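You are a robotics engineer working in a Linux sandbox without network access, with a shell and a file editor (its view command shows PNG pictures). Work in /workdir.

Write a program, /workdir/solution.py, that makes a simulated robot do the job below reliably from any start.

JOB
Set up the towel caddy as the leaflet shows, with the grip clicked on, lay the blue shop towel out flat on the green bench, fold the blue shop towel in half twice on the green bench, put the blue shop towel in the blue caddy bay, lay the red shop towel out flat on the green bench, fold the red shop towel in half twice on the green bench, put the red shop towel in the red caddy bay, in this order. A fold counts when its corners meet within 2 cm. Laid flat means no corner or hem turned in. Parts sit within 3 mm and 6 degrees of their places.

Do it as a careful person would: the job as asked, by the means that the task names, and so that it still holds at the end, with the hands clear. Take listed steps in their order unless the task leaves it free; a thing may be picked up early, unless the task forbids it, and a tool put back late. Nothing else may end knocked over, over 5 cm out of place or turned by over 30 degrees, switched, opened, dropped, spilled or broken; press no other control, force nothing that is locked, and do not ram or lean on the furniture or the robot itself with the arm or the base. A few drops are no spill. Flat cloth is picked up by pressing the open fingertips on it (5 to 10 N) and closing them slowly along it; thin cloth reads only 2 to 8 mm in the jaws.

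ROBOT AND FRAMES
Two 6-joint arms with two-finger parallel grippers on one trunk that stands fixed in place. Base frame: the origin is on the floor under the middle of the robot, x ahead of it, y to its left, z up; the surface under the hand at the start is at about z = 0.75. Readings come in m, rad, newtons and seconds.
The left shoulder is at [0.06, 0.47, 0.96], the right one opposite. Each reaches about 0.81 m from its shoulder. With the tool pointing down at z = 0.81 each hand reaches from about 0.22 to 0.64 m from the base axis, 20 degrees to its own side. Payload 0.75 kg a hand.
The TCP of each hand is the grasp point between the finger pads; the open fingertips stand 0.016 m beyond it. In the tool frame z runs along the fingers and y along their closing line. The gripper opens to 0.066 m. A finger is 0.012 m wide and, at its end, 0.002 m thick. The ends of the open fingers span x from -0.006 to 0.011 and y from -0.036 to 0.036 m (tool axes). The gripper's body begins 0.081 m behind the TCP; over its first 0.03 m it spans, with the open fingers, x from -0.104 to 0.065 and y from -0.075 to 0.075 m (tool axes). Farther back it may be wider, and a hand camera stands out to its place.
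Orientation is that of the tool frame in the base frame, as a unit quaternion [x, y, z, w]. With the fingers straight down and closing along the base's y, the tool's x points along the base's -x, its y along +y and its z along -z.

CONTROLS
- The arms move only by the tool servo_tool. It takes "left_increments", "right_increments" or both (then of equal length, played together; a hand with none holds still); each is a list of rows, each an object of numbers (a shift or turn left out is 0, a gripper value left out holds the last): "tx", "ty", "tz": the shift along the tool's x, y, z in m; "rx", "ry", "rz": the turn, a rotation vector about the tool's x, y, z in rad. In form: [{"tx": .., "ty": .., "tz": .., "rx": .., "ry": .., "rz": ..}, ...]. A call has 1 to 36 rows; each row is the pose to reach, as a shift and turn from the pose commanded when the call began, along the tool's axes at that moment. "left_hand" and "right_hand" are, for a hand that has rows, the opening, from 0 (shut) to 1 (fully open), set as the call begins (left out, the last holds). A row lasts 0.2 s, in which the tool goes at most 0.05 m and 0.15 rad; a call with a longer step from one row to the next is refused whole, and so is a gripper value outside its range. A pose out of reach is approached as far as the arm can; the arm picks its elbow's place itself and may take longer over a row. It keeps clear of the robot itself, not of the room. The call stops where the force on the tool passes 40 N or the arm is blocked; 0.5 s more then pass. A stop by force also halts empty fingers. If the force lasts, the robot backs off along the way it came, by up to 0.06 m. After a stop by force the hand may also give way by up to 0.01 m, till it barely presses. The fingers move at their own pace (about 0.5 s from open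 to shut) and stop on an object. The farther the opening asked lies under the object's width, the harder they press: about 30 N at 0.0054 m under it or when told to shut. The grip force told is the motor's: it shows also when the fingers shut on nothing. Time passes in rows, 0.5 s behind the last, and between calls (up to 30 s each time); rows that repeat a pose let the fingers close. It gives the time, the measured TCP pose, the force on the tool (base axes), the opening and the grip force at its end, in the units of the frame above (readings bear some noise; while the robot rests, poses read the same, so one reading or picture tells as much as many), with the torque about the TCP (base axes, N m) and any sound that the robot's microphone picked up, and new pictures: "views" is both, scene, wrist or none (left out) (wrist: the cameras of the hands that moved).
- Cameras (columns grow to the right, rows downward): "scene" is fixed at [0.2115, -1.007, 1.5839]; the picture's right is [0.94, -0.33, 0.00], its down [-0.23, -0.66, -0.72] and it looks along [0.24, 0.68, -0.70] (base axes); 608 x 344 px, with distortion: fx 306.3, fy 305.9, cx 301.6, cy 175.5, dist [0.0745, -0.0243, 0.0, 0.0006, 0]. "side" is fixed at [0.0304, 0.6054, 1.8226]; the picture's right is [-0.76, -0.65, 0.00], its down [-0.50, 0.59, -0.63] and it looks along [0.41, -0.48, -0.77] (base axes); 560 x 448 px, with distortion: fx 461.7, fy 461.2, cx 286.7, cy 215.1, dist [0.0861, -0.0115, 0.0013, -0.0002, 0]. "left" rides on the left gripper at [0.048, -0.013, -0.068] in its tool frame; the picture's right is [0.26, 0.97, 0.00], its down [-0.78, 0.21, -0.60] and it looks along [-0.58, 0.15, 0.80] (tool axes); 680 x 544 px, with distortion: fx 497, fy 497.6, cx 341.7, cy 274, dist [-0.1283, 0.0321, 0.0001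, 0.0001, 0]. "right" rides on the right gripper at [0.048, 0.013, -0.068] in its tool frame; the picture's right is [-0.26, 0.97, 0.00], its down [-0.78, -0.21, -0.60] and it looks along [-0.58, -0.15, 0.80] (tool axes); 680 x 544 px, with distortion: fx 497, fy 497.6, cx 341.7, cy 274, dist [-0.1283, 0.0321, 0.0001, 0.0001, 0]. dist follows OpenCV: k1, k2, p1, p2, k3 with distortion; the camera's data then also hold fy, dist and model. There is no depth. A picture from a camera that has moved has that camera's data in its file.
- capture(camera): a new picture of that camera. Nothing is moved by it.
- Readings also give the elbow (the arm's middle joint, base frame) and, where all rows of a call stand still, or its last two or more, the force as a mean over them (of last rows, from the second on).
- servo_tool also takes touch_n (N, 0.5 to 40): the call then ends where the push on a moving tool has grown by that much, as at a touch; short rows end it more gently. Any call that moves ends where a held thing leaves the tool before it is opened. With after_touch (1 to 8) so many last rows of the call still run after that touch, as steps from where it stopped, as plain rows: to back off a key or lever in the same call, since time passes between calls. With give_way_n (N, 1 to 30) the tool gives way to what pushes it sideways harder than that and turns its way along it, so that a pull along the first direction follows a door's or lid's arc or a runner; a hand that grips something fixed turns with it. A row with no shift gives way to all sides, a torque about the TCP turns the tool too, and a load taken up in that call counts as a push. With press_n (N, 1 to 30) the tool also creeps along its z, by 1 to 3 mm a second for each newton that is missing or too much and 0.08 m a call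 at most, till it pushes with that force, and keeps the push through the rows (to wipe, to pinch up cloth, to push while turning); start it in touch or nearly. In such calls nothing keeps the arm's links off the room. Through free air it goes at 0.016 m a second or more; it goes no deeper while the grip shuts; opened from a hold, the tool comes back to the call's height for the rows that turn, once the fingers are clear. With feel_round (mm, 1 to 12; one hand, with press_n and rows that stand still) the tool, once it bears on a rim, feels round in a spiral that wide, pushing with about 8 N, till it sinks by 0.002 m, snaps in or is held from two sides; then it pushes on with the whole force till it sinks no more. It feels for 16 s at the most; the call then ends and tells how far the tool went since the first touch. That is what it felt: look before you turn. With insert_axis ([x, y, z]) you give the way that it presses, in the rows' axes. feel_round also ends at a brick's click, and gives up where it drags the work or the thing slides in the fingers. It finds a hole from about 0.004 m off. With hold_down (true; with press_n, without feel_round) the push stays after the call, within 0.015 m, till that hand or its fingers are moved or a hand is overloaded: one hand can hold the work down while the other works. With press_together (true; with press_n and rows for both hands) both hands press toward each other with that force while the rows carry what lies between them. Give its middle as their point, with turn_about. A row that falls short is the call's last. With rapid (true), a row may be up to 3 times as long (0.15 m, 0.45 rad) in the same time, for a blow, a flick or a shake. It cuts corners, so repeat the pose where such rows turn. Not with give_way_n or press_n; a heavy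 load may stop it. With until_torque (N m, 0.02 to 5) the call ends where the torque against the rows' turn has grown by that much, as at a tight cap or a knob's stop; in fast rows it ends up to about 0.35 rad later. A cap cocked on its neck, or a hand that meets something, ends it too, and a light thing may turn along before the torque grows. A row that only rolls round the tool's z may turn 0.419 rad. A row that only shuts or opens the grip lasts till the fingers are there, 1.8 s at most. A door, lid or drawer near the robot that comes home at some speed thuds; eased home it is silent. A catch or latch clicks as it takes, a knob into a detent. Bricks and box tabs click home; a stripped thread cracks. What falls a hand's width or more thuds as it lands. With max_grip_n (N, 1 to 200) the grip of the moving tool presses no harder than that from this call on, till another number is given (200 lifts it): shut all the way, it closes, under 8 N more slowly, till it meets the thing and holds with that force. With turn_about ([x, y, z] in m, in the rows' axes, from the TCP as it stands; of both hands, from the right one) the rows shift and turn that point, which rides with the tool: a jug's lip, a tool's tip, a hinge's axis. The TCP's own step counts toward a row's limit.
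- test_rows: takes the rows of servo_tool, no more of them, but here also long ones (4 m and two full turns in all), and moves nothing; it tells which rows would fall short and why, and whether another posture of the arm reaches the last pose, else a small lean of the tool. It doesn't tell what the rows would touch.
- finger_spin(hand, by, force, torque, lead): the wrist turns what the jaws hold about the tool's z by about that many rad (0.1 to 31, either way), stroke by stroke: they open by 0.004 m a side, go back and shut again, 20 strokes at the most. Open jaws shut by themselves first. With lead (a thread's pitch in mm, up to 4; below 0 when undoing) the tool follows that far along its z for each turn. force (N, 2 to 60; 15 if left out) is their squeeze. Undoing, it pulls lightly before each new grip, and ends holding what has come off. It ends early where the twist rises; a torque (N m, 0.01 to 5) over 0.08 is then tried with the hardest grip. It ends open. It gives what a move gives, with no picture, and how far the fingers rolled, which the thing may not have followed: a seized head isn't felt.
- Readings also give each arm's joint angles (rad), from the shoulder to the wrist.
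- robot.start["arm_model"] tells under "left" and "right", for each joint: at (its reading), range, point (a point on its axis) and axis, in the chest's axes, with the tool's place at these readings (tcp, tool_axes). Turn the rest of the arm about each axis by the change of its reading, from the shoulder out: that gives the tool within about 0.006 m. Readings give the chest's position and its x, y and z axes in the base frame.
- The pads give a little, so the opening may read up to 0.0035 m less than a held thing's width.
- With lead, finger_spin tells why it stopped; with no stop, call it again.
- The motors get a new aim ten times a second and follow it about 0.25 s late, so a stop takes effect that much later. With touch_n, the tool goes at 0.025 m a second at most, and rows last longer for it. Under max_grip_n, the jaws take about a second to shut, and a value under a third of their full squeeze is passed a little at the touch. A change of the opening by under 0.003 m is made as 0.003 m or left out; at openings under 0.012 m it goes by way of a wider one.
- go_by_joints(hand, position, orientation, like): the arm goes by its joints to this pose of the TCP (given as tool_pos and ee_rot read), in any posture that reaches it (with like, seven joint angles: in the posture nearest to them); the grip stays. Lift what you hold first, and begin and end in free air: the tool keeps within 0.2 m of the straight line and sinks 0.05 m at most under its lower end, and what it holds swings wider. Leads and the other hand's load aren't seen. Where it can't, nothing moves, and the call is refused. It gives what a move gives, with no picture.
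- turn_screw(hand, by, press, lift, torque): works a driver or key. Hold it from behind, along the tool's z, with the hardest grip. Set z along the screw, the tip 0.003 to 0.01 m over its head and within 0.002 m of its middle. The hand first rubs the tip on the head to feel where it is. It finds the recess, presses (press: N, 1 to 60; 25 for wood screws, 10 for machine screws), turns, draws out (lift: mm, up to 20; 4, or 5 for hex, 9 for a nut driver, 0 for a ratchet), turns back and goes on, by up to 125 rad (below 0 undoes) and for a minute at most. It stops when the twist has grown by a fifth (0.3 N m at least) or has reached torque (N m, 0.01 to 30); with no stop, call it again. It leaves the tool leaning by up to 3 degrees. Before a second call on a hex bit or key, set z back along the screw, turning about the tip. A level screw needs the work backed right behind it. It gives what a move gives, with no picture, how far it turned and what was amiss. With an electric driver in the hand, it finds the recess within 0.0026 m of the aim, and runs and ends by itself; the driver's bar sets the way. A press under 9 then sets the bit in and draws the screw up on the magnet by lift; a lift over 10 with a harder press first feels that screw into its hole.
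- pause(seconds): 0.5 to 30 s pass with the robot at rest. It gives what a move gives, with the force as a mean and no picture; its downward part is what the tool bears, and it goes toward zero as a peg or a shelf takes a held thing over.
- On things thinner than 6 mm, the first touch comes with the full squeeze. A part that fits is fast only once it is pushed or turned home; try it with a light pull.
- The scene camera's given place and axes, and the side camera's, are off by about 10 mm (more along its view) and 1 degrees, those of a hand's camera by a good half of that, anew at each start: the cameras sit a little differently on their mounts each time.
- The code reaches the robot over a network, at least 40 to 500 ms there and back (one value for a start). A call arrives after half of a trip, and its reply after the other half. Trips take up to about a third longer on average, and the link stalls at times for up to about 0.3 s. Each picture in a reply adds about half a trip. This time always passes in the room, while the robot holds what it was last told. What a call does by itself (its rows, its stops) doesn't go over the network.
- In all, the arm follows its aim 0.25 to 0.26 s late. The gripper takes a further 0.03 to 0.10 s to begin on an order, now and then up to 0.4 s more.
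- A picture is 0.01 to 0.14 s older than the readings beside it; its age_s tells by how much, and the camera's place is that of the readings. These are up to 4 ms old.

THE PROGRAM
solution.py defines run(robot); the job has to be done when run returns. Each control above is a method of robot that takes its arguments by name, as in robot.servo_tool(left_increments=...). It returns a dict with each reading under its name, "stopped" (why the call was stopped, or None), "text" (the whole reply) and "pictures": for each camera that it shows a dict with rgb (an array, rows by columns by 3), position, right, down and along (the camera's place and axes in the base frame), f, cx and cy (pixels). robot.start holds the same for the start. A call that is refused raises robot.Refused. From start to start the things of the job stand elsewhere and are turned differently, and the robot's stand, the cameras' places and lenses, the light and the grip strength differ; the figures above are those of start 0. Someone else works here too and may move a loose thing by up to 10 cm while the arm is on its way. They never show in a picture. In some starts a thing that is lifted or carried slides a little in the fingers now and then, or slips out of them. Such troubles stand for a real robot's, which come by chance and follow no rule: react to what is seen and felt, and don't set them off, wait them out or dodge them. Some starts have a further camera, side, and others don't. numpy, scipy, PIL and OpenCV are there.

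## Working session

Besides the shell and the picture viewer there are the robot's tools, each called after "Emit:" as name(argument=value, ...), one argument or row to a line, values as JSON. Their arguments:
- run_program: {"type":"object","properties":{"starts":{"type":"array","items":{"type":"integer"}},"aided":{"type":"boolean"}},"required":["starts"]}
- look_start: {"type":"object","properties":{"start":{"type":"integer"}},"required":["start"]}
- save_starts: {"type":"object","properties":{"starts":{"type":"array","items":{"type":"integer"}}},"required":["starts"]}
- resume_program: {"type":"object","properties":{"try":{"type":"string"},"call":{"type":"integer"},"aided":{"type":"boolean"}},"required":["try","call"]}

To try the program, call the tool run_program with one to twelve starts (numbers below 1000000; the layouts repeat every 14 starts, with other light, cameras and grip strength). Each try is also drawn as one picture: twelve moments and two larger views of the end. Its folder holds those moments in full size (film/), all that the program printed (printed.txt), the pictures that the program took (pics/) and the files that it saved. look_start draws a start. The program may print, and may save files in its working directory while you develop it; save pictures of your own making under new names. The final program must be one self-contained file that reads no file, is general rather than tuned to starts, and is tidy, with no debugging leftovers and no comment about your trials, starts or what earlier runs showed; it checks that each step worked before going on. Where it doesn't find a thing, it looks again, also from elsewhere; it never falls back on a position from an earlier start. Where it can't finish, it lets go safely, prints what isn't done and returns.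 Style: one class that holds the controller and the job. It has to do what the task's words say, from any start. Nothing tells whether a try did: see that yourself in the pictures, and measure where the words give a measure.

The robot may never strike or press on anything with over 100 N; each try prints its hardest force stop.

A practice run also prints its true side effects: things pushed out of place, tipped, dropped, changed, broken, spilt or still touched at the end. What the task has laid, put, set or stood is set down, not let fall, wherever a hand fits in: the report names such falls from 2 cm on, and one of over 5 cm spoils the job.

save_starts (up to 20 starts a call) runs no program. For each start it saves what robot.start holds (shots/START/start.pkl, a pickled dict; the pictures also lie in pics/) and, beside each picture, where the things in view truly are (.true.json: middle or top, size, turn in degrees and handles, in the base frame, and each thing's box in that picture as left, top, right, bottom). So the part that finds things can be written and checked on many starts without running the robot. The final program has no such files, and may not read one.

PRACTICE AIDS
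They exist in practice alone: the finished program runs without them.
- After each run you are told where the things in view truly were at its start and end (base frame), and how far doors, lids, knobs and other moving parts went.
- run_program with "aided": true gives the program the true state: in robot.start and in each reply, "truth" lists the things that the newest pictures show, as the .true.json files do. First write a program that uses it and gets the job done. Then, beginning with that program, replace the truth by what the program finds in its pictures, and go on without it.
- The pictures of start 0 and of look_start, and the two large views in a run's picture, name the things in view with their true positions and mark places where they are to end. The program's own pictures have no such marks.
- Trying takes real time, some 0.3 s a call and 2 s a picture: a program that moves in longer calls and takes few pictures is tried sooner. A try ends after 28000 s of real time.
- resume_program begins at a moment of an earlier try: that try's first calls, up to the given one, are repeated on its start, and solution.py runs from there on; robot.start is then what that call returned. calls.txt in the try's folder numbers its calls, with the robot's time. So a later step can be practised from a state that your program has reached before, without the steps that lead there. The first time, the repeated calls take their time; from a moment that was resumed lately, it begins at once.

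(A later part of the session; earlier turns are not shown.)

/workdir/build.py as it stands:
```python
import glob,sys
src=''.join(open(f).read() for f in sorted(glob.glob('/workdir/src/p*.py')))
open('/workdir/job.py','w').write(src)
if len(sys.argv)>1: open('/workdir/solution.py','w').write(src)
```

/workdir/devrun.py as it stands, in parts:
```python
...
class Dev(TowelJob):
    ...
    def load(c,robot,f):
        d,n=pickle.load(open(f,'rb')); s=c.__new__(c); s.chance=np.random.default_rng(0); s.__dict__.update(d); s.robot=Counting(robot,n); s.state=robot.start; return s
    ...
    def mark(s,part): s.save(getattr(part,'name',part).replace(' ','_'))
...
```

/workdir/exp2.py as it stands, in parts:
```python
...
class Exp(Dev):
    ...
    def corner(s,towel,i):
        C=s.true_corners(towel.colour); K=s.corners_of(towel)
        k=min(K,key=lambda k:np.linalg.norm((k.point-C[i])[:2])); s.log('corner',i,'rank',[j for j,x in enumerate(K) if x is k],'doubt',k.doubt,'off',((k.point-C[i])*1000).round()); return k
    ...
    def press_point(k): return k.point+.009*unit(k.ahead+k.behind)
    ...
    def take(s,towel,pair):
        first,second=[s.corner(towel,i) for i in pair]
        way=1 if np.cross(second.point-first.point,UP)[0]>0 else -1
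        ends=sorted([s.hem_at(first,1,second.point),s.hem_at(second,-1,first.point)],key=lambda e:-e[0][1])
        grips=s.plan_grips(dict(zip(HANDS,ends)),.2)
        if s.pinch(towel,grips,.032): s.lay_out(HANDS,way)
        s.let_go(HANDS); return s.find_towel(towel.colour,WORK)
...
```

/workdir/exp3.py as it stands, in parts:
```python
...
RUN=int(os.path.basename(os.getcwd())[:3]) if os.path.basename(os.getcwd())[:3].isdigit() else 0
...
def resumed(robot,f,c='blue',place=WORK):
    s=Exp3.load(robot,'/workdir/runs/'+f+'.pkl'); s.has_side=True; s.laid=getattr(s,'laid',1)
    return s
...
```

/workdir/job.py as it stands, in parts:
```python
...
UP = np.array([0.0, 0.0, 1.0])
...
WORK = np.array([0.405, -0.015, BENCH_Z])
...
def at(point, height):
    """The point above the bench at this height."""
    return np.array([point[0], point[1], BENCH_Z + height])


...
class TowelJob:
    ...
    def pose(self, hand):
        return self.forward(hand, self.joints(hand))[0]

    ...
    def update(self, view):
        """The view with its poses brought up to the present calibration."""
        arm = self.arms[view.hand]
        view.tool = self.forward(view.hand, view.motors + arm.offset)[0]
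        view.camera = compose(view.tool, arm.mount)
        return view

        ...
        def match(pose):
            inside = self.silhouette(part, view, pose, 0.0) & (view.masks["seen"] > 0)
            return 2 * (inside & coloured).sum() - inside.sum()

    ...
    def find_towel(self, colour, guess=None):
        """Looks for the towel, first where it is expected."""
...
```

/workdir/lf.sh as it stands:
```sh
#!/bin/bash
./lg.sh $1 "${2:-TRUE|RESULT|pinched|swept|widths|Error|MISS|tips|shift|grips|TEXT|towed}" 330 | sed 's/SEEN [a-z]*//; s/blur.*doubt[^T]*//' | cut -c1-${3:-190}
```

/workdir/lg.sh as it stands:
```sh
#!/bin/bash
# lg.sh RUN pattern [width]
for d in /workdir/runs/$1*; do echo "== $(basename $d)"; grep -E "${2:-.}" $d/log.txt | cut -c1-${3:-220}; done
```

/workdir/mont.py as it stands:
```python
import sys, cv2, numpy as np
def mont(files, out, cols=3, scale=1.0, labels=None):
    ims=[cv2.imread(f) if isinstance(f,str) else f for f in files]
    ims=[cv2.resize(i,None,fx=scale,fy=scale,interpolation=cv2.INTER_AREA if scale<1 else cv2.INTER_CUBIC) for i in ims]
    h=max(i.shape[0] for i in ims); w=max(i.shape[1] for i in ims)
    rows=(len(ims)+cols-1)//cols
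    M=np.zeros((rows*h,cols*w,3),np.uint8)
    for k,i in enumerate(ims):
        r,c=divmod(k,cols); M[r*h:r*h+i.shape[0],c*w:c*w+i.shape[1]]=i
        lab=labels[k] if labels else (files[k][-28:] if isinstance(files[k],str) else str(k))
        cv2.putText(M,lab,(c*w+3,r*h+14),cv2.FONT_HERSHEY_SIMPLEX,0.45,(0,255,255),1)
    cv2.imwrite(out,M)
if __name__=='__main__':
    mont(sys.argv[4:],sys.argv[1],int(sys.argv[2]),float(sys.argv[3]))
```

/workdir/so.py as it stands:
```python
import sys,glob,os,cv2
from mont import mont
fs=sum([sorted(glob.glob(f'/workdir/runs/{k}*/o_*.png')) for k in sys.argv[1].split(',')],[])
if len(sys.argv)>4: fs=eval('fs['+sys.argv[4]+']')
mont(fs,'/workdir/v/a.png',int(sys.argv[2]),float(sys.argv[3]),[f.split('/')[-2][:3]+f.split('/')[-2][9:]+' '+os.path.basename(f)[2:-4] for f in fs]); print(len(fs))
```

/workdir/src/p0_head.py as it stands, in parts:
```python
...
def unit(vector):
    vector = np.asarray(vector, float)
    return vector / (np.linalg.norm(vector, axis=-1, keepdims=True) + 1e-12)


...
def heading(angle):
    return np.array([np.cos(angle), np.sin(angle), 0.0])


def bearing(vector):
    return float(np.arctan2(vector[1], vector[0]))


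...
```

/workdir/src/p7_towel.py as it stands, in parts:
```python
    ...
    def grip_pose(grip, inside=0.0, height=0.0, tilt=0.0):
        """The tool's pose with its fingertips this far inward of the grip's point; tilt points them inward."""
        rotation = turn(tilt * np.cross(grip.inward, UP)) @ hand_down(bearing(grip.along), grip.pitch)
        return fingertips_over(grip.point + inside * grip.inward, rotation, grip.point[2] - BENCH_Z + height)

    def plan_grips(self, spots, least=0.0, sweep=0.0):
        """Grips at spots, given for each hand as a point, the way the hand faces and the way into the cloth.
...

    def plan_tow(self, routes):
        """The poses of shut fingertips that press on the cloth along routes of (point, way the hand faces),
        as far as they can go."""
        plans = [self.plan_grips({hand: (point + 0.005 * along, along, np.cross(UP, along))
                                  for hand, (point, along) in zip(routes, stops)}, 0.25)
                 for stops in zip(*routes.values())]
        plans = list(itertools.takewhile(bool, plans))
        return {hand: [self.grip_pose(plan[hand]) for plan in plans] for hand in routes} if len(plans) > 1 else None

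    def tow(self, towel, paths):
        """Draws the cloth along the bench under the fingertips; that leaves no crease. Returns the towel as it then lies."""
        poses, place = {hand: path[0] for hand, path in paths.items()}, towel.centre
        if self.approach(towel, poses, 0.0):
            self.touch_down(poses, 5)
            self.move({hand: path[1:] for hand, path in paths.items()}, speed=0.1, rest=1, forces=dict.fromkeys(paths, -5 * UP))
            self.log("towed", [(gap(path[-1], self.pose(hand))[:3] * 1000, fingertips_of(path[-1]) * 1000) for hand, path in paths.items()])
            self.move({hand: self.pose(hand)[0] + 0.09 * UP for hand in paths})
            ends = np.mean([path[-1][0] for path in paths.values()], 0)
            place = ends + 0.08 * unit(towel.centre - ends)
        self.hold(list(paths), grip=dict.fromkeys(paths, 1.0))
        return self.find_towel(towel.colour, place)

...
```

Emit:
resume_program(
  try="045_start15",
  call=293,
  aided=true,
)

```text
start 15: the program ran to its end; ended at 619 s after 61 calls; force stops 0; side effects: none; picture: runs/047_start15/film.png
truly, at the start (base frame, m): towel caddy middle [0.417, -0.382, 0.772], turned -82.0 degrees; caddy divider middle [0.605, -0.355, 0.792], turned -82.0 degrees; blue name clip middle [0.28, -0.401, 0.776], turned -82.0 degrees; red name clip middle [0.375, -0.388, 0.776], turned -82.0 degrees; divider grip middle [0.466, -0.375, 0.769], turned -82.0 degrees; blue shop towel middle [0.297, 0.231, 0.768], its own corners [[0.32, 0.31, 0.751], [0.263, 0.245, 0.751], [0.245, 0.111, 0.751], [0.38, 0.222, 0.751]], 24% lying open; green bench top [0.52, -0.05, 0.75], turned -90.0 degrees; blue caddy bay top [0.318, -0.396, 0.756], turned -82.0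 degrees; red shop towel middle [0.499, 0.257, 0.767], its own corners [[0.396, 0.22, 0.752], [0.456, 0.223, 0.751], [0.594, 0.3, 0.751], [0.478, 0.359, 0.751]], 28% lying open; red caddy bay top [0.51, -0.369, 0.756], turned -82.0 degrees
truly, at the end (base frame, m): towel caddy middle [0.414, -0.383, 0.772], turned -82.0 degrees; caddy divider middle [0.415, -0.383, 0.792], turned -82.0 degrees; blue name clip middle [0.213, -0.411, 0.785], turned -82.0 degrees; red name clip middle [0.615, -0.355, 0.785], turned -82.0 degrees; divider grip middle [0.415, -0.383, 0.829], turned -82.0 degrees; blue shop towel middle [0.352, 0.005, 0.76], its own corners [[0.309, -0.042, 0.752], [0.439, 0.098, 0.751], [0.406, -0.09, 0.753], [0.42, -0.121, 0.751]], 38% lying open; green bench top [0.52, -0.05, 0.75], turned -90.0 degrees; blue caddy bay top [0.315, -0.397, 0.756], turned -82.0 degrees; red shop towel middle [0.499, 0.257, 0.767], its own corners [[0.396, 0.22, 0.752], [0.456, 0.223, 0.751], [0.594, 0.3, 0.751], [0.478, 0.359, 0.751]], 28% lying open; red caddy bay top [0.507, -0.369, 0.756], turned -82.0 degrees; mug middle [0.39, -0.77, 0.972], turned -120.0 degrees; mug middle [0.57, -0.75, 0.972], turned -160.0 degrees
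```

```bash
cd /workdir; ./lf.sh 047 | tail -n +5; python3 so.py 047 2 1 2:
```

```text
[319 565s]  area 0.497 sides [279, 132, 274, 133] TRUE [[[502, -66, 1], [227, -80, 1], [226, -84, 1], [500, -71, 6]], 0.5, 0.763, 'maxd', 277]
[319 565s] grips [[[0.473, 0.0406, 0.751], 0.5], [[0.476, -0.0625, 0.751], 0.55]]
[331 584s] swept [[[-0.09, 0.47, 0.181], 0.0023], [[0.505, 0.324, 1.9], 0.0094]]
[332 584s] TRUE scooped [[478, -63, 1], [231, -80, 1], [230, -84, 1], [481, -69, 12]] 0.47 0.772 maxd 252
[336 590s] TRUE hanging [[451, -21, 202], [489, 78, 8], [464, -72, 42], [464, -76, 300]] 0.14 1.1 maxd 331
[336 590s] widths [0.0023, 0.009]
[341 595s] TRUE half [[278, -16, 29], [448, 98, 1], [392, -84, 10], [282, -78, 136]] 0.37 0.895 maxd 277
[341 595s] tips [[451.0, 114.0, 752.0], [400.0, -99.0, 752.0]]
[341 595s] shift [0.0, -46.0, 0.0] 0.0
[343 600s] TRUE laid [[318, -41, 2], [446, 102, 1], [412, -91, 3], [406, -121, 17]] 0.35 0.789 maxd 227
[354 618s]  area 0.376 sides [218, 140, 228, 100] TRUE [[[309, -42, 2], [439, 98, 1], [406, -90, 3], [420, -121, 1]], 0.38, 0.792, 'maxd', 220]
[354 618s] RESULT 2 [220, 220]
2
```

Emit:
resume_program(
  try="045_start15",
  call=293,
  aided=true,
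)

```text
start 15: the program ran to its end; ended at 618 s after 61 calls; force stops 0; side effects: none; picture: runs/048_start15/film.png
truly, at the start (base frame, m): towel caddy middle [0.417, -0.382, 0.772], turned -82.0 degrees; caddy divider middle [0.605, -0.355, 0.792], turned -82.0 degrees; blue name clip middle [0.28, -0.401, 0.776], turned -82.0 degrees; red name clip middle [0.375, -0.388, 0.776], turned -82.0 degrees; divider grip middle [0.466, -0.375, 0.769], turned -82.0 degrees; blue shop towel middle [0.297, 0.231, 0.768], its own corners [[0.32, 0.31, 0.751], [0.263, 0.245, 0.751], [0.245, 0.111, 0.751], [0.38, 0.222, 0.751]], 24% lying open; green bench top [0.52, -0.05, 0.75], turned -90.0 degrees; blue caddy bay top [0.318, -0.396, 0.756], turned -82.0 degrees; red shop towel middle [0.499, 0.257, 0.767], its own corners [[0.396, 0.22, 0.752], [0.456, 0.223, 0.751], [0.594, 0.3, 0.751], [0.478, 0.359, 0.751]], 28% lying open; red caddy bay top [0.51, -0.369, 0.756], turned -82.0 degrees
truly, at the end (base frame, m): towel caddy middle [0.414, -0.383, 0.772], turned -82.0 degrees; caddy divider middle [0.415, -0.383, 0.792], turned -82.0 degrees; blue name clip middle [0.213, -0.411, 0.785], turned -82.0 degrees; red name clip middle [0.615, -0.355, 0.785], turned -82.0 degrees; divider grip middle [0.415, -0.383, 0.829], turned -82.0 degrees; blue shop towel middle [0.342, -0.005, 0.756], its own corners [[0.401, -0.057, 0.758], [0.399, -0.074, 0.755], [0.391, -0.079, 0.755], [0.406, -0.058, 0.776]], 26% lying open; green bench top [0.52, -0.05, 0.75], turned -90.0 degrees; blue caddy bay top [0.315, -0.397, 0.756], turned -82.0 degrees; red shop towel middle [0.499, 0.257, 0.767], its own corners [[0.396, 0.22, 0.752], [0.456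, 0.223, 0.751], [0.594, 0.3, 0.751], [0.478, 0.359, 0.751]], 28% lying open; red caddy bay top [0.507, -0.369, 0.756], turned -82.0 degrees; mug middle [0.39, -0.77, 0.972], turned -120.0 degrees; mug middle [0.57, -0.75, 0.972], turned -160.0 degrees
```

```bash
cd /workdir; ./lf.sh 048 | tail -n +5; ls runs/048_start15/pics | tail -12 | grep png; python3 so.py 048 2 1 2:
```

```text
[319 565s]  area 0.498 sides [280, 132, 273, 134] TRUE [[[501, -67, 1], [225, -80, 1], [224, -84, 1], [499, -72, 6]], 0.5, 0.763, 'maxd', 278]
[319 565s] grips [[[0.449, 0.039, 0.751], 0.5], [[0.451, -0.0641, 0.751], 0.55]]
[331 584s] swept [[[-0.319, 1.1, 0.0498], 0.0055], [[1.4, 0.618, 2.2], 0.0094]]
[332 584s] TRUE scooped [[453, -66, 8], [230, -82, 1], [229, -87, 1], [455, -63, 23]] 0.43 0.776 maxd 228
[336 590s] TRUE hanging [[460, -68, 285], [466, -64, 39], [457, -65, 39], [462, -68, 299]] 0.05 1.1 maxd 260
[336 590s] widths [0.0051, 0.009]
[341 595s] TRUE half [[278, -70, 120], [408, -68, 6], [399, -73, 6], [280, -70, 134]] 0.27 0.888 maxd 181
[341 595s] tips [[407.0, 58.0, 752.0], [415.0, -79.0, 752.0]]
[341 595s] shift [-16.5, 12.5, 0.0] 0.0
[343 600s] TRUE laid [[375, -55, 12], [399, -75, 4], [391, -79, 2], [379, -55, 29]] 0.25 0.783 maxd 38
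[354 617s]  area 0.25 sides [132, 127, 146, 128] TRUE [[[401, -57, 8], [399, -74, 5], [391, -79, 5], [406, -58, 26]], 0.26, 0.78, 'maxd', 33]
[354 617s] RESULT 2 [26, 33]
388_right.png
389_side.png
391_side.png
398_right.png
401_left.png
403_left.png
2
```

```bash
cd /workdir && ls runs/048_start15/pics | grep png | tr '\n' ' '; python3 - <<'E'
import glob,cv2
from mont import mont
fs=sorted(glob.glob('runs/048_start15/pics/*.png'))
sel=[f for f in fs if 'right' in f or 'left' in f][-8:]
mont(sel+sorted(glob.glob('runs/048_start15/o_*'))[2:3],'v/a.png',3,.7,[f.split('/')[-1] for f in sel]+['ortho'])
E
```

```text
339_left.png 342_right.png 345_left.png 347_left.png 350_left.png 361_right.png 364_left.png 366_left.png 370_left.png 371_right.png 380_side.png 381_right.png 384_side.png 387_left.png 388_right.png 389_side.png 391_side.png 398_right.png 401_left.png 403_left.png 
```

View /workdir/v/a.png

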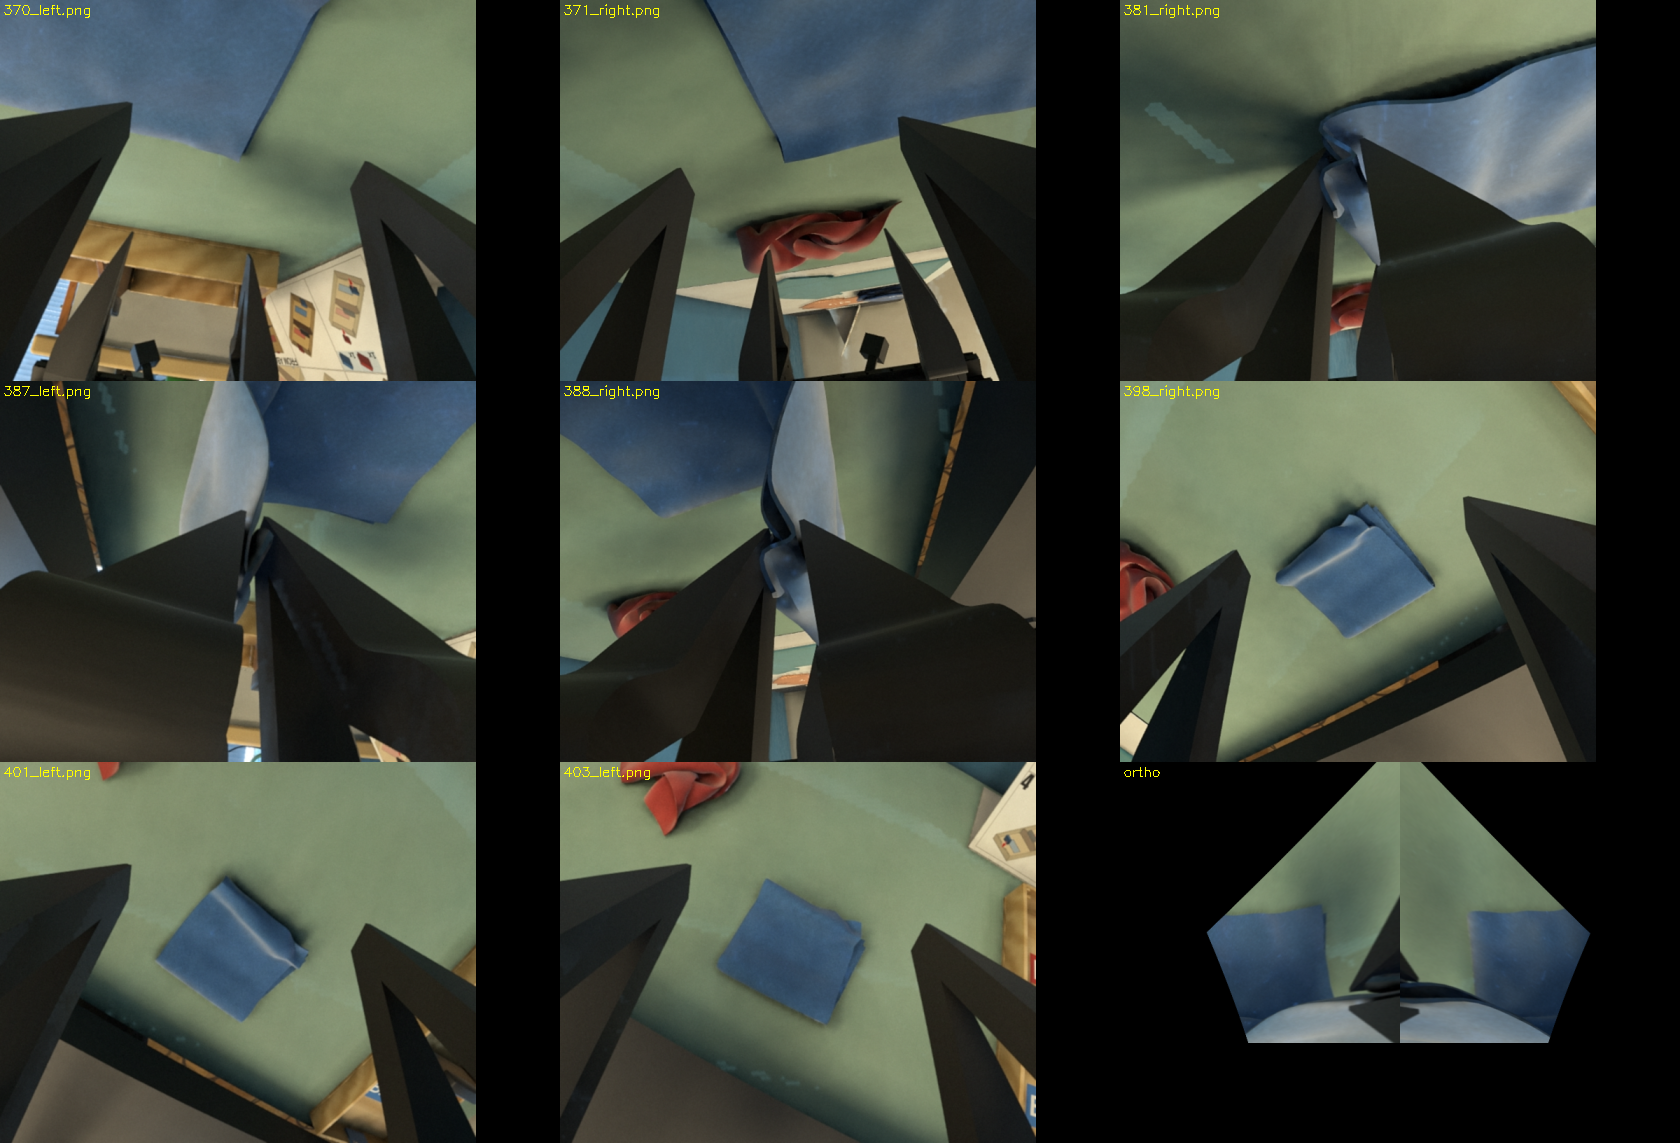

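```bash
cd /workdir
python3 - <<'E'
import re
p='/workdir/src/p7_towel.py'; s=open(p).read()
a=s.index('    def plan_tow(self'); b=s.index('    def tow(self')
s=s[:a]+'''    def plan_tow(self, routes):
        """The poses of shut fingertips that press on the cloth along routes of points, as far as they can go."""
        def spot(hand, point, swivel):
            shoulder = self.arms[hand].points[1]
            along = heading(bearing(point - shoulder) - np.sign(shoulder[1]) * swivel)
            return point + 0.005 * along, along, np.cross(UP, along)

        best = []
        for swivels in itertools.product((0.4, 0.0, 0.8), repeat=len(routes)):
            plans = (self.plan_grips({hand: spot(hand, *stop) for hand, *stop in zip(routes, stops, swivels)}, 0.25)
                     for stops in zip(*routes.values()))
            best = max(best, list(itertools.takewhile(bool, plans)), key=len)
            if len(best) == min(map(len, routes.values())):
                break
        return {hand: [self.grip_pose(plan[hand]) for plan in best] for hand in routes} if len(best) > 1 else None

'''+s[b:]
open(p,'w').write(s)
E
python3 build.py
cat >> exp3.py <<'E'
def tow1(s,towel,k,stops,hand='left'):
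    p=s.press_point(k); out=-unit(k.ahead+k.behind); pts=[p]+stops(p,out); P=s.plan_tow({hand:pts})
    s.log('tow_one',P and len(P[hand]),len(pts)); return s.tow(towel,P) if P else towel
def stretch(s,towel,pair,half=.127,way=None,n=6):
    first,second=[s.corner(towel,i) for i in pair]
    way=way or (1 if np.cross(second.point-first.point,UP)[0]>0 else -1)
    L,R=[s.press_point(k) for k in ((second,first) if way>0 else (first,second))]
    x=.49 if way>0 else .29
    P=s.plan_tow({'left':np.linspace(L,at((x,WORK[1]+half),0),n),'right':np.linspace(R,at((x,WORK[1]-half),0),n)}); s.log('stretch',pair,way,P and len(P['left']))
    return (s.tow(towel,P),True) if P else (towel,False)
E
cat > t25.py <<'E'
from dev import *
from exp3 import *
s=Exp.__new__(Exp); s.__dict__.update(pickle.load(open('runs/043_start20/cal.pkl','rb'))[0])
for L,R in (((.367,.1),(.515,.012)),((.4,.13),(.545,.049)),((.378,.213),(.255,.115)),((.32,.165),(.478,.18))):
    t=time.time(); P=s.plan_tow({'left':np.linspace(at(L,0),at((.49,.11),0),6),'right':np.linspace(at(R,0),at((.49,-.14),0),6)})
    print(P and len(P['left']),time.time()-t, P and [np.degrees(np.arccos(-p[1][2,2])).round() for p in P['right']])
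E
python3 t25.py
```

```text
6 0.3230750560760498 [26.0, 20.0, 20.0, 20.0, 14.0, 14.0]
6 0.2812924385070801 [43.0, 29.0, 20.0, 14.0, 14.0, 14.0]
6 0.3463776111602783 [40.0, 37.0, 26.0, 23.0, 14.0, 14.0]
None 0.23197507858276367 None
```

```bash
cd /workdir && sed -n '/def park/,/^$/p' src/*.py; cat > solution.py <<'E'
import sys; sys.path.insert(0,'/workdir')
from exp3 import *
@guarded
def run(robot):
    s=resumed(robot,'043_start17/cal'); s.robot.n=116; s.has_side=any('side' in f for f in os.listdir('/workdir/runs/043_start17/pics'))
    for h in HANDS: s.arms[h].lost=True; s.arms[h].goal=s.pose(h)
    towel=s.find_towel("red",WORK)
    towel,ok=stretch(s,towel,(2,3)); s.mark('stretched')
    towel=s.take(towel,(2,3)); s.mark('flat')
E
```

```text
    def park(self, hand):
        if np.linalg.norm(self.pose(hand)[0] - PARKED[hand]) > 0.02:
            self.jump(hand, (np.array(PARKED[hand]), hand_down(0.0)))
```

Emit:
resume_program(
  try="043_start17",
  call=116,
  aided=true,
)

```text
start 17: the program ran to its end; ended at 257 s after 49 calls; force stops 0; side effects: none; picture: runs/049_start17/film.png
truly, at the start (base frame, m): towel caddy middle [0.408, -0.375, 0.772], turned -91.0 degrees; caddy divider middle [0.598, -0.376, 0.792], turned -91.0 degrees; blue name clip middle [0.27, -0.373, 0.776], turned -91.0 degrees; red name clip middle [0.366, -0.374, 0.776], turned -91.0 degrees; divider grip middle [0.458, -0.375, 0.769], turned -91.0 degrees; blue shop towel middle [0.297, 0.231, 0.768], its own corners [[0.32, 0.31, 0.751], [0.263, 0.245, 0.751], [0.245, 0.111, 0.751], [0.38, 0.222, 0.751]], 24% lying open; green bench top [0.52, -0.05, 0.75], turned -90.0 degrees; blue caddy bay top [0.308, -0.374, 0.756], turned -91.0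 degrees; red shop towel middle [0.499, 0.257, 0.767], its own corners [[0.396, 0.22, 0.752], [0.456, 0.223, 0.751], [0.594, 0.3, 0.751], [0.478, 0.359, 0.751]], 28% lying open; red caddy bay top [0.502, -0.376, 0.756], turned -91.0 degrees
truly, at the end (base frame, m): towel caddy middle [0.408, -0.375, 0.772], turned -91.0 degrees; caddy divider middle [0.598, -0.376, 0.792], turned -91.0 degrees; blue name clip middle [0.27, -0.373, 0.776], turned -91.0 degrees; red name clip middle [0.366, -0.374, 0.776], turned -91.0 degrees; divider grip middle [0.458, -0.375, 0.769], turned -91.0 degrees; blue shop towel middle [0.259, 0.437, 0.761], its own corners [[0.28, 0.517, 0.751], [0.224, 0.453, 0.752], [0.205, 0.32, 0.751], [0.353, 0.416, 0.751]], 27% lying open; green bench top [0.52, -0.05, 0.75], turned -90.0 degrees; blue caddy bay top [0.308, -0.374, 0.756], turned -91.0 degrees; red shop towel middle [0.445, -0.005, 0.756], its own corners [[0.34, 0.14, 0.751], [0.317, -0.129, 0.751], [0.564, -0.135, 0.751], [0.564, 0.104, 0.754]], 78% lying open; red caddy bay top [0.502, -0.376, 0.756], turned -91.0 degrees; mug middle [0.39, -0.77, 0.972], turned -120.0 degrees; mug middle [0.57, -0.75, 0.972], turned -160.0 degrees
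```

```bash
cd /workdir; ./lf.sh 049; python3 so.py 049 3 1
```

```text
== 049_start17
[124 192s]  area 0.373 sides [218, 133, 156, 177] TRUE [[[312, -68, 7], [363, -55, 1], [553, 49, 11], [399, 136, 2]], 0.38, 0.795, 'maxd', 268]
[132 206s] towed [[[-3.0, -0.831, -2.0], [492.3, 107.6, 751.2]], [[-1.2, 2.6, 2.2], [494.0, -139.0, 751.2]]]
[142 222s]  area 0.351 sides [206, 59, 202, 258] TRUE [[[295, -32, 17], [352, -52, 1], [487, -146, 4], [491, 118, 5]], 0.36, 0.796, 'maxd', 264]
[150 232s] pinched [[[-1.7, 0.877, -3.2], 0.0031, 0.2], [[-0.547, -1.3, 0.997], 0.0015, 0.2]]
[153 236s] TRUE hanging [[225, 133, 82], [231, -128, 84], [227, -145, 300], [230, 115, 318]] 0.11 1.1 maxd 353
[154 240s] MISS None {'left': [-3.0, -5.0, 2.0], 'right': [-3.0, 5.0, 2.0]}
[165 257s]  area 0.782 sides [267, 245, 242, 223] TRUE [[[340, 140, 1], [317, -129, 1], [564, -135, 1], [564, 104, 4]], 0.78, 0.782, 'maxd', 355]
3
```

View /workdir/v/a.png

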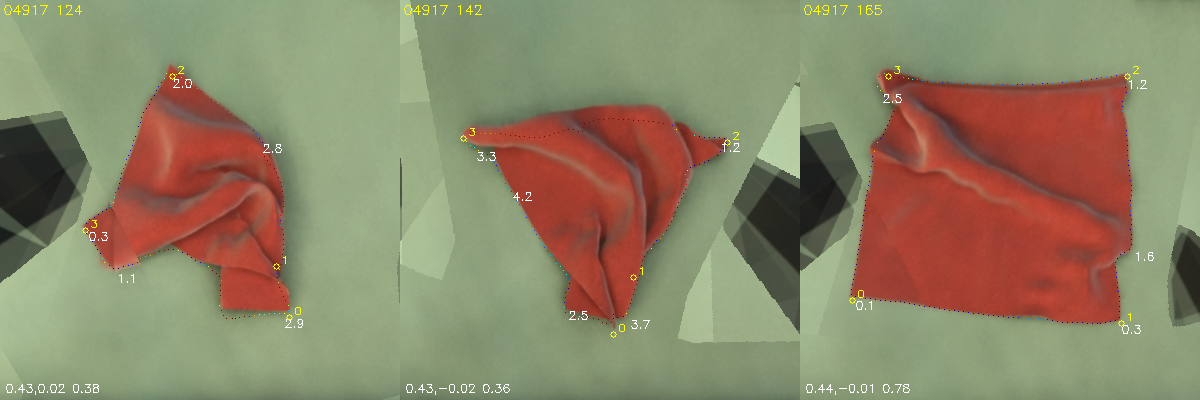

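```bash
cd /workdir && cat >> exp3.py <<'E'
def diagonal(s,towel,pair,extra=.0):
    K=sorted([s.corner(towel,i) for i in pair],key=lambda k:-k.point[1]); P=[s.press_point(k) for k in K]
    P=[p+.012*unit(towel.centre-p) for p in P]
    d=np.linalg.norm(P[0]-P[1]); want=SIDE*2**.5-sum(np.linalg.norm(p-k.point) for p,k in zip(P,K))+extra; e=unit(P[0]-P[1])*(want-d)/2
    R=s.plan_tow({'left':np.linspace(P[0],P[0]+e,3),'right':np.linspace(P[1],P[1]-e,3)}); s.log('diag',d,want,R and len(R['left']))
    return s.tow(towel,R) if R else towel
E
cat > solution.py <<'E'
import sys; sys.path.insert(0,'/workdir')
from exp3 import *
@guarded
def run(robot):
    s=resumed(robot,'049_start17/flat'); s.has_side=any('side' in f for f in os.listdir('/workdir/runs/043_start17/pics'))
    towel=s.find_towel("red",WORK)
    if RUN==50:
        towel=s.take(towel,(0,1)); s.mark('flat2')
    else:
        towel=diagonal(s,towel,(0,2)); towel=diagonal(s,towel,(3,1)); s.mark('diag')
E
```

```text
(no output)
```

Emit:
resume_program(
  try="049_start17",
  call=165,
  aided=true,
)

```text
start 17: the program ran to its end; ended at 307 s after 31 calls; force stops 0; side effects: none; picture: runs/050_start17/film.png
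truly, at the start (base frame, m): towel caddy middle [0.408, -0.375, 0.772], turned -91.0 degrees; caddy divider middle [0.598, -0.376, 0.792], turned -91.0 degrees; blue name clip middle [0.27, -0.373, 0.776], turned -91.0 degrees; red name clip middle [0.366, -0.374, 0.776], turned -91.0 degrees; divider grip middle [0.458, -0.375, 0.769], turned -91.0 degrees; blue shop towel middle [0.297, 0.231, 0.768], its own corners [[0.32, 0.31, 0.751], [0.263, 0.245, 0.751], [0.245, 0.111, 0.751], [0.38, 0.222, 0.751]], 24% lying open; green bench top [0.52, -0.05, 0.75], turned -90.0 degrees; blue caddy bay top [0.308, -0.374, 0.756], turned -91.0 degrees; red shop towel middle [0.499, 0.257, 0.767], its own corners [[0.396, 0.22, 0.752], [0.456, 0.223, 0.751], [0.594, 0.3, 0.751], [0.478, 0.359, 0.751]], 28% lying open; red caddy bay top [0.502, -0.376, 0.756], turned -91.0 degrees
truly, at the end (base frame, m): towel caddy middle [0.408, -0.375, 0.772], turned -91.0 degrees; caddy divider middle [0.598, -0.376, 0.792], turned -91.0 degrees; blue name clip middle [0.27, -0.373, 0.776], turned -91.0 degrees; red name clip middle [0.366, -0.374, 0.776], turned -91.0 degrees; divider grip middle [0.458, -0.375, 0.769], turned -91.0 degrees; blue shop towel middle [0.259, 0.437, 0.761], its own corners [[0.28, 0.517, 0.751], [0.224, 0.453, 0.752], [0.205, 0.32, 0.751], [0.353, 0.416, 0.751]], 27% lying open; green bench top [0.52, -0.05, 0.75], turned -90.0 degrees; blue caddy bay top [0.308, -0.374, 0.756], turned -91.0 degrees; red shop towel middle [0.384, -0.02, 0.752], its own corners [[0.246, 0.115, 0.751], [0.256, -0.156, 0.761], [0.524, -0.155, 0.751], [0.516, 0.115, 0.751]], 98% lying open; red caddy bay top [0.502, -0.376, 0.756], turned -91.0 degrees; mug middle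 [0.39, -0.77, 0.972], turned -120.0 degrees; mug middle [0.57, -0.75, 0.972], turned -160.0 degrees
```

Emit:
resume_program(
  try="049_start17",
  call=165,
  aided=true,
)

```text
start 17: the program ran to its end; ended at 323 s after 44 calls; force stops 0; side effects: none; picture: runs/051_start17/film.png
truly, at the start (base frame, m): towel caddy middle [0.408, -0.375, 0.772], turned -91.0 degrees; caddy divider middle [0.598, -0.376, 0.792], turned -91.0 degrees; blue name clip middle [0.27, -0.373, 0.776], turned -91.0 degrees; red name clip middle [0.366, -0.374, 0.776], turned -91.0 degrees; divider grip middle [0.458, -0.375, 0.769], turned -91.0 degrees; blue shop towel middle [0.297, 0.231, 0.768], its own corners [[0.32, 0.31, 0.751], [0.263, 0.245, 0.751], [0.245, 0.111, 0.751], [0.38, 0.222, 0.751]], 24% lying open; green bench top [0.52, -0.05, 0.75], turned -90.0 degrees; blue caddy bay top [0.308, -0.374, 0.756], turned -91.0 degrees; red shop towel middle [0.499, 0.257, 0.767], its own corners [[0.396, 0.22, 0.752], [0.456, 0.223, 0.751], [0.594, 0.3, 0.751], [0.478, 0.359, 0.751]], 28% lying open; red caddy bay top [0.502, -0.376, 0.756], turned -91.0 degrees
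truly, at the end (base frame, m): towel caddy middle [0.408, -0.375, 0.772], turned -91.0 degrees; caddy divider middle [0.598, -0.376, 0.792], turned -91.0 degrees; blue name clip middle [0.27, -0.373, 0.776], turned -91.0 degrees; red name clip middle [0.366, -0.374, 0.776], turned -91.0 degrees; divider grip middle [0.458, -0.375, 0.769], turned -91.0 degrees; blue shop towel middle [0.259, 0.437, 0.761], its own corners [[0.28, 0.517, 0.751], [0.224, 0.453, 0.752], [0.205, 0.32, 0.751], [0.353, 0.416, 0.751]], 27% lying open; green bench top [0.52, -0.05, 0.75], turned -90.0 degrees; blue caddy bay top [0.308, -0.374, 0.756], turned -91.0 degrees; red shop towel middle [0.444, 0.002, 0.752], its own corners [[0.326, 0.145, 0.751], [0.297, -0.127, 0.755], [0.565, -0.136, 0.751], [0.585, 0.101, 0.751]], 90% lying open; red caddy bay top [0.502, -0.376, 0.756], turned -91.0 degrees; mug middle [0.39, -0.77, 0.972], turned -120.0 degrees; mug middle [0.57, -0.75, 0.972], turned -160.0 degrees
```

```bash
cd /workdir; ./lf.sh 050; ./lf.sh 051 'TRUE|diag|towed|Error'; python3 so.py 050,051 3 1 1:
```

```text
== 050_start17
[173 270s]  area 0.783 sides [268, 245, 242, 224] TRUE [[[340, 140, 1], [317, -129, 1], [564, -135, 1], [564, 104, 4]], 0.78, 0.782, 'maxd', 355]
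[181 281s] pinched [[[1.5, 1.9, -1.7], 0.0026, 0.2], [[1.5, 0.386, 2.6], 0.0013, 0.2]]
[184 285s] TRUE hanging [[571, 116, 305], [569, -150, 302], [569, -136, 37], [570, 114, 68]] 0.12 1.1 maxd 368
[196 307s]  area 0.984 sides [266, 272, 268, 268] TRUE [[[246, 115, 1], [256, -156, 11], [524, -155, 1], [516, 115, 1]], 0.98, 0.761, 'maxd', 388]
== 051_start17
[173 270s]  area 0.781 sides [267, 246, 242, 223] TRUE [[[340, 140, 1], [317, -129, 1], [564, -135, 1], [564, 104, 4]], 0.78, 0.782, 'maxd', 355]
[173 270s] diag 0.309 0.348 3
[181 281s] towed [[[0.123, -0.276, -0.635], [346.9, 134.4, 751.2]], [[-2.2, 5.3, 2.5], [566.5, -128.0, 751.2]]]
[191 297s]  area 0.897 sides [272, 271, 251, 246] TRUE [[[329, 153, 1], [302, -120, 4], [573, -149, 1], [574, 92, 1]], 0.91, 0.774, 'maxd', 388]
[191 297s] diag 0.302 0.35 3
[199 308s] towed [[[-4.8, -2.8, -1.7], [574.7, 102.1, 751.5]], [[1.4, 1.4, 2.8], [306.0, -114.5, 751.2]]]
[209 323s]  area 0.909 sides [272, 265, 251, 258] TRUE [[[326, 145, 1], [297, -127, 5], [565, -136, 1], [585, 101, 1]], 0.9, 0.769, 'maxd', 369]
[209 323s] saved diag call 209 21:43:34
4
```

View /workdir/v/a.png

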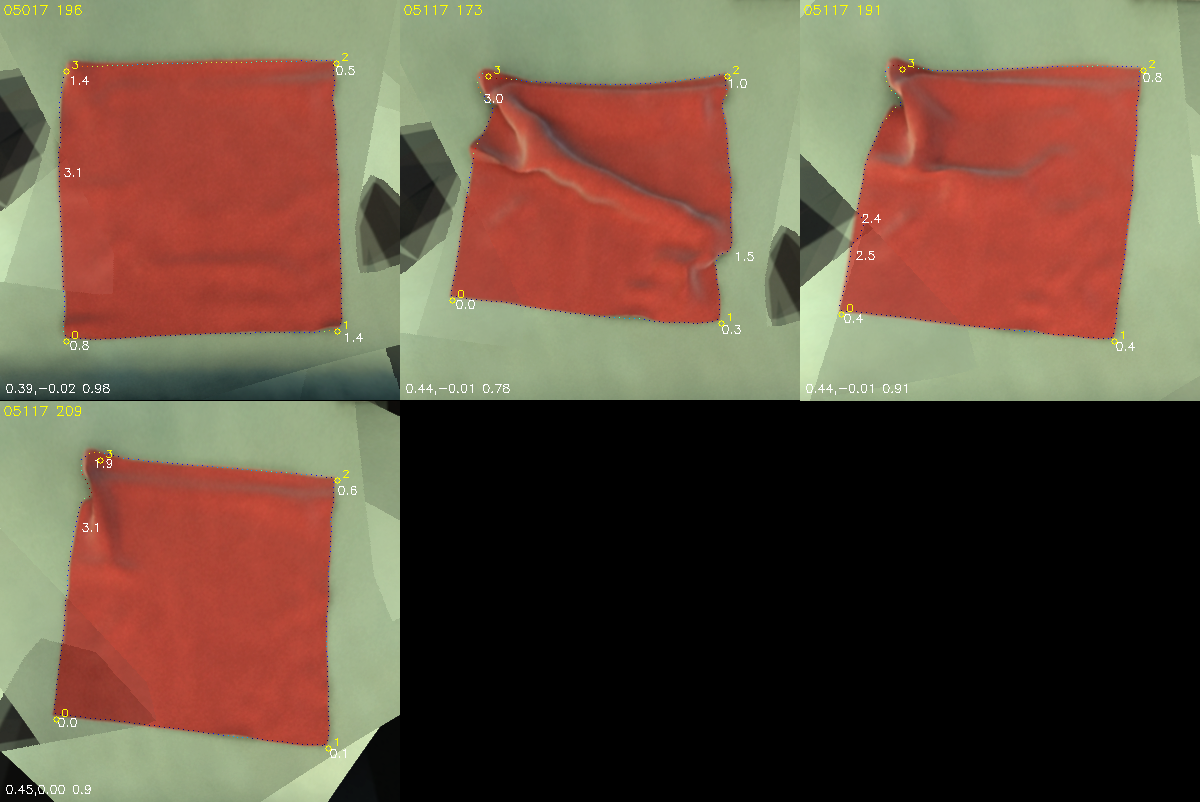

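```bash
cd /workdir; cat dev.py; cat > t26.py <<'E'
# collects (views, truth) for every SEEN line
from dev import *
import re
out=[]
for d in sorted(glob.glob('runs/04[1-9]_*')+glob.glob('runs/05*_*')):
    if not os.path.exists(d+'/log.txt'): continue
    fs=sorted(glob.glob(d+'/views/*.pkl'))
    for l in open(d+'/log.txt'):
        m=re.match(r'\[(\d+) \d+s\] SEEN (\w+) area ([\d.]+).*TRUE (.*)',l)
        if m and m[4]!='None':
            n=int(m[1]); F=[f for f in fs if n-9<int(os.path.basename(f)[:-4])<=n][-3:]; T=eval(m[4])
            out.append((d[5:],n,m[2],float(m[3]),F,np.array(T[0])/1000))
pickle.dump(out,open('seen.pkl','wb')); print(len(out))
first=[o for o in out if abs(o[5][3,0]-(.379 if o[2]=='blue' else .478))<.004 and abs(o[5][3,1]-(.222 if o[2]=='blue' else .359))<.004]
print([(o[0],o[1],o[2]) for o in first])
E
python3 t26.py
```

```text
import sys,pickle,time,json,glob,os; sys.path.insert(0,'/workdir')
from job import *
from mont import mont
np.set_printoptions(linewidth=200,suppress=True,precision=1)
r=np.radians
class Fake:
    def __init__(s,st): s.start=pickle.load(open(f'/workdir/shots/{st}/start.pkl','rb'))
def loadpic(f):
    p=json.load(open(f[:-4]+'.json')); p['rgb']=cv2.imread(f)[:,:,::-1].copy(); return p
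def bgr(v,sc=1,gamma=1):
    im=np.clip(255*(np.maximum(v.rgb[:,:,::-1],0)/255)**gamma,0,255).astype(np.uint8)
    return cv2.resize(im,None,fx=sc,fy=sc,interpolation=cv2.INTER_CUBIC) if sc!=1 else np.ascontiguousarray(im)
def drawsegs(v,thing,segs,im,sc=1,col=(0,255,0)):
    cam=compose(invert(thing),v.camera)
    for a,b in segs:
        P=np.linspace(a,b,12)
        if ((P-cam[0])@cam[1][:,2]).min()<0.02: continue
        uv=(project(v,cam,P)+0.5)*sc-0.5
        cv2.polylines(im,[(uv*16).round().astype(np.int32)],False,col,1,cv2.LINE_AA,4)
    return im
def rect(u0,u1,v0,v1,z):
    P=[(u0,v0,z),(u1,v0,z),(u1,v1,z),(u0,v1,z)]; return [(np.array(P[i]),np.array(P[(i+1)%4])) for i in range(4)]
def box(u0,u1,v0,v1,z0,z1):
    return rect(u0,u1,v0,v1,z0)+rect(u0,u1,v0,v1,z1)+[(np.array([u,v,z0]),np.array([u,v,z1])) for u in (u0,u1) for v in (v0,v1)]
rot=lambda im: cv2.rotate(im,cv2.ROTATE_180)
def true_caddy(st):
    t=[t for t in json.load(open(f'/workdir/shots/{st%14}/pics/000_right.true.json'))['things'] if t['name']=='towel caddy'][0]
    return (np.array([*t['centre'][:2],0.75]),turn([0,0,r(t['yaw']+90)]))
def view_of(s,f,width=0.066):
    h='left' if 'left' in f.split('/')[-1] else 'right'
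    p=loadpic(f); tool=compose(s.read_camera(p),invert(s.arms[h].read_mount)); q=s.posture(h,tool,-0.3)
    s.state=dict(s.state); s.state[h+'_joint angles']=np.insert(q,2,0); s.state[h+'_tool_pos']=tool[0]; s.state[h+'_ee_rot']=Rotation.from_matrix(tool[1]).as_quat(); s.state[h+'_gripper_width']=width
    return s.make_view(h,p)
def plane(v,cam,origin,ax,ay,xr,yr,sc=6,lab='',gamma=.7,tick=10):
    """rectified image of the plane origin+x*ax+y*ay (mm ranges), cam in same frame"""
    xs=np.arange(xr[0],xr[1],1/sc); ys=np.arange(yr[1],yr[0],-1/sc); X,Y=np.meshgrid(xs,ys)
    P=np.array(origin)/1000+(X[...,None]*np.array(ax)+Y[...,None]*np.array(ay))/1000
    px=project(v,cam,P).reshape(*X.shape,2).astype(np.float32)
    im=cv2.remap(v.rgb.astype(np.float32),px[...,0],px[...,1],cv2.INTER_CUBIC); im=np.ascontiguousarray(np.clip(255*(np.maximum(im,0)/200)**gamma,0,255).astype(np.uint8)[:,:,::-1])
    for x in range(int(np.ceil(xr[0]/tick))*tick,int(xr[1]),tick):
        for y in range(int(np.ceil(yr[0]/tick))*tick,int(yr[1]),tick):
            cv2.drawMarker(im,(int((x-xr[0])*sc),int((yr[1]-y)*sc)),(255,255,0),cv2.MARKER_CROSS,5)
        cv2.putText(im,str(x),(int((x-xr[0])*sc)-8,im.shape[0]-3),0,.35,(255,255,255))
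    for y in range(int(np.ceil(yr[0]/tick))*tick,int(yr[1]),tick): cv2.putText(im,str(y),(1,int((yr[1]-y)*sc)+4),0,.35,(255,255,255))
    return im
def loadview(f):
    v,c,held,truth=pickle.load(open(f,'rb')); seen=(v.masks['seen']>0)*np.uint8(255); v.masks=TowelJob.classify(v.rgb); v.masks['seen']=seen; return v,c,held,truth
def drawpart(v,part,pose,im,col=(0,255,0)):
    cam=compose(invert(pose),v.camera); return drawsegs(v,pose,[(l.points[0],l.points[-1]) for l in TowelJob.part_edges(part,cam[0])],im,1,col)
219
[('041_start15', 162, 'blue'), ('041_start16', 162, 'blue'), ('041_start17', 179, 'blue'), ('041_start19', 161, 'blue'), ('041_start20', 168, 'blue'), ('041_start20', 374, 'red'), ('041_start21', 161, 'red'), ('041_start22', 176, 'red'), ('041_start23', 162, 'red'), ('041_start26', 162, 'red'), ('041_start27', 272, 'red'), ('042_start15', 48, 'blue'), ('042_start16', 48, 'blue'), ('042_start17', 48, 'blue'), ('042_start19', 48, 'blue'), ('042_start20', 48, 'blue'), ('042_start21', 48, 'blue'), ('042_start22', 48, 'blue'), ('042_start23', 48, 'blue'), ('042_start26', 48, 'blue'), ('042_start27', 48, 'blue'), ('043_start15', 166, 'blue'), ('043_start16', 166, 'blue'), ('043_start17', 48, 'blue'), ('043_start17', 82, 'red'), ('043_start19', 48, 'blue'), ('043_start19', 82, 'red'), ('043_start20', 48, 'blue'), ('043_start20', 82, 'red'), ('043_start21', 48, 'blue'), ('043_start21', 82, 'red'), ('043_start22', 166, 'blue'), ('043_start23', 48, 'blue'), ('043_start23', 82, 'red'), ('043_start24', 48, 'blue'), ('043_start24', 82, 'red'), ('043_start25', 48, 'blue'), ('043_start25', 82, 'red'), ('043_start26', 48, 'blue'), ('043_start26', 82, 'red'), ('043_start27', 173, 'blue')]
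```

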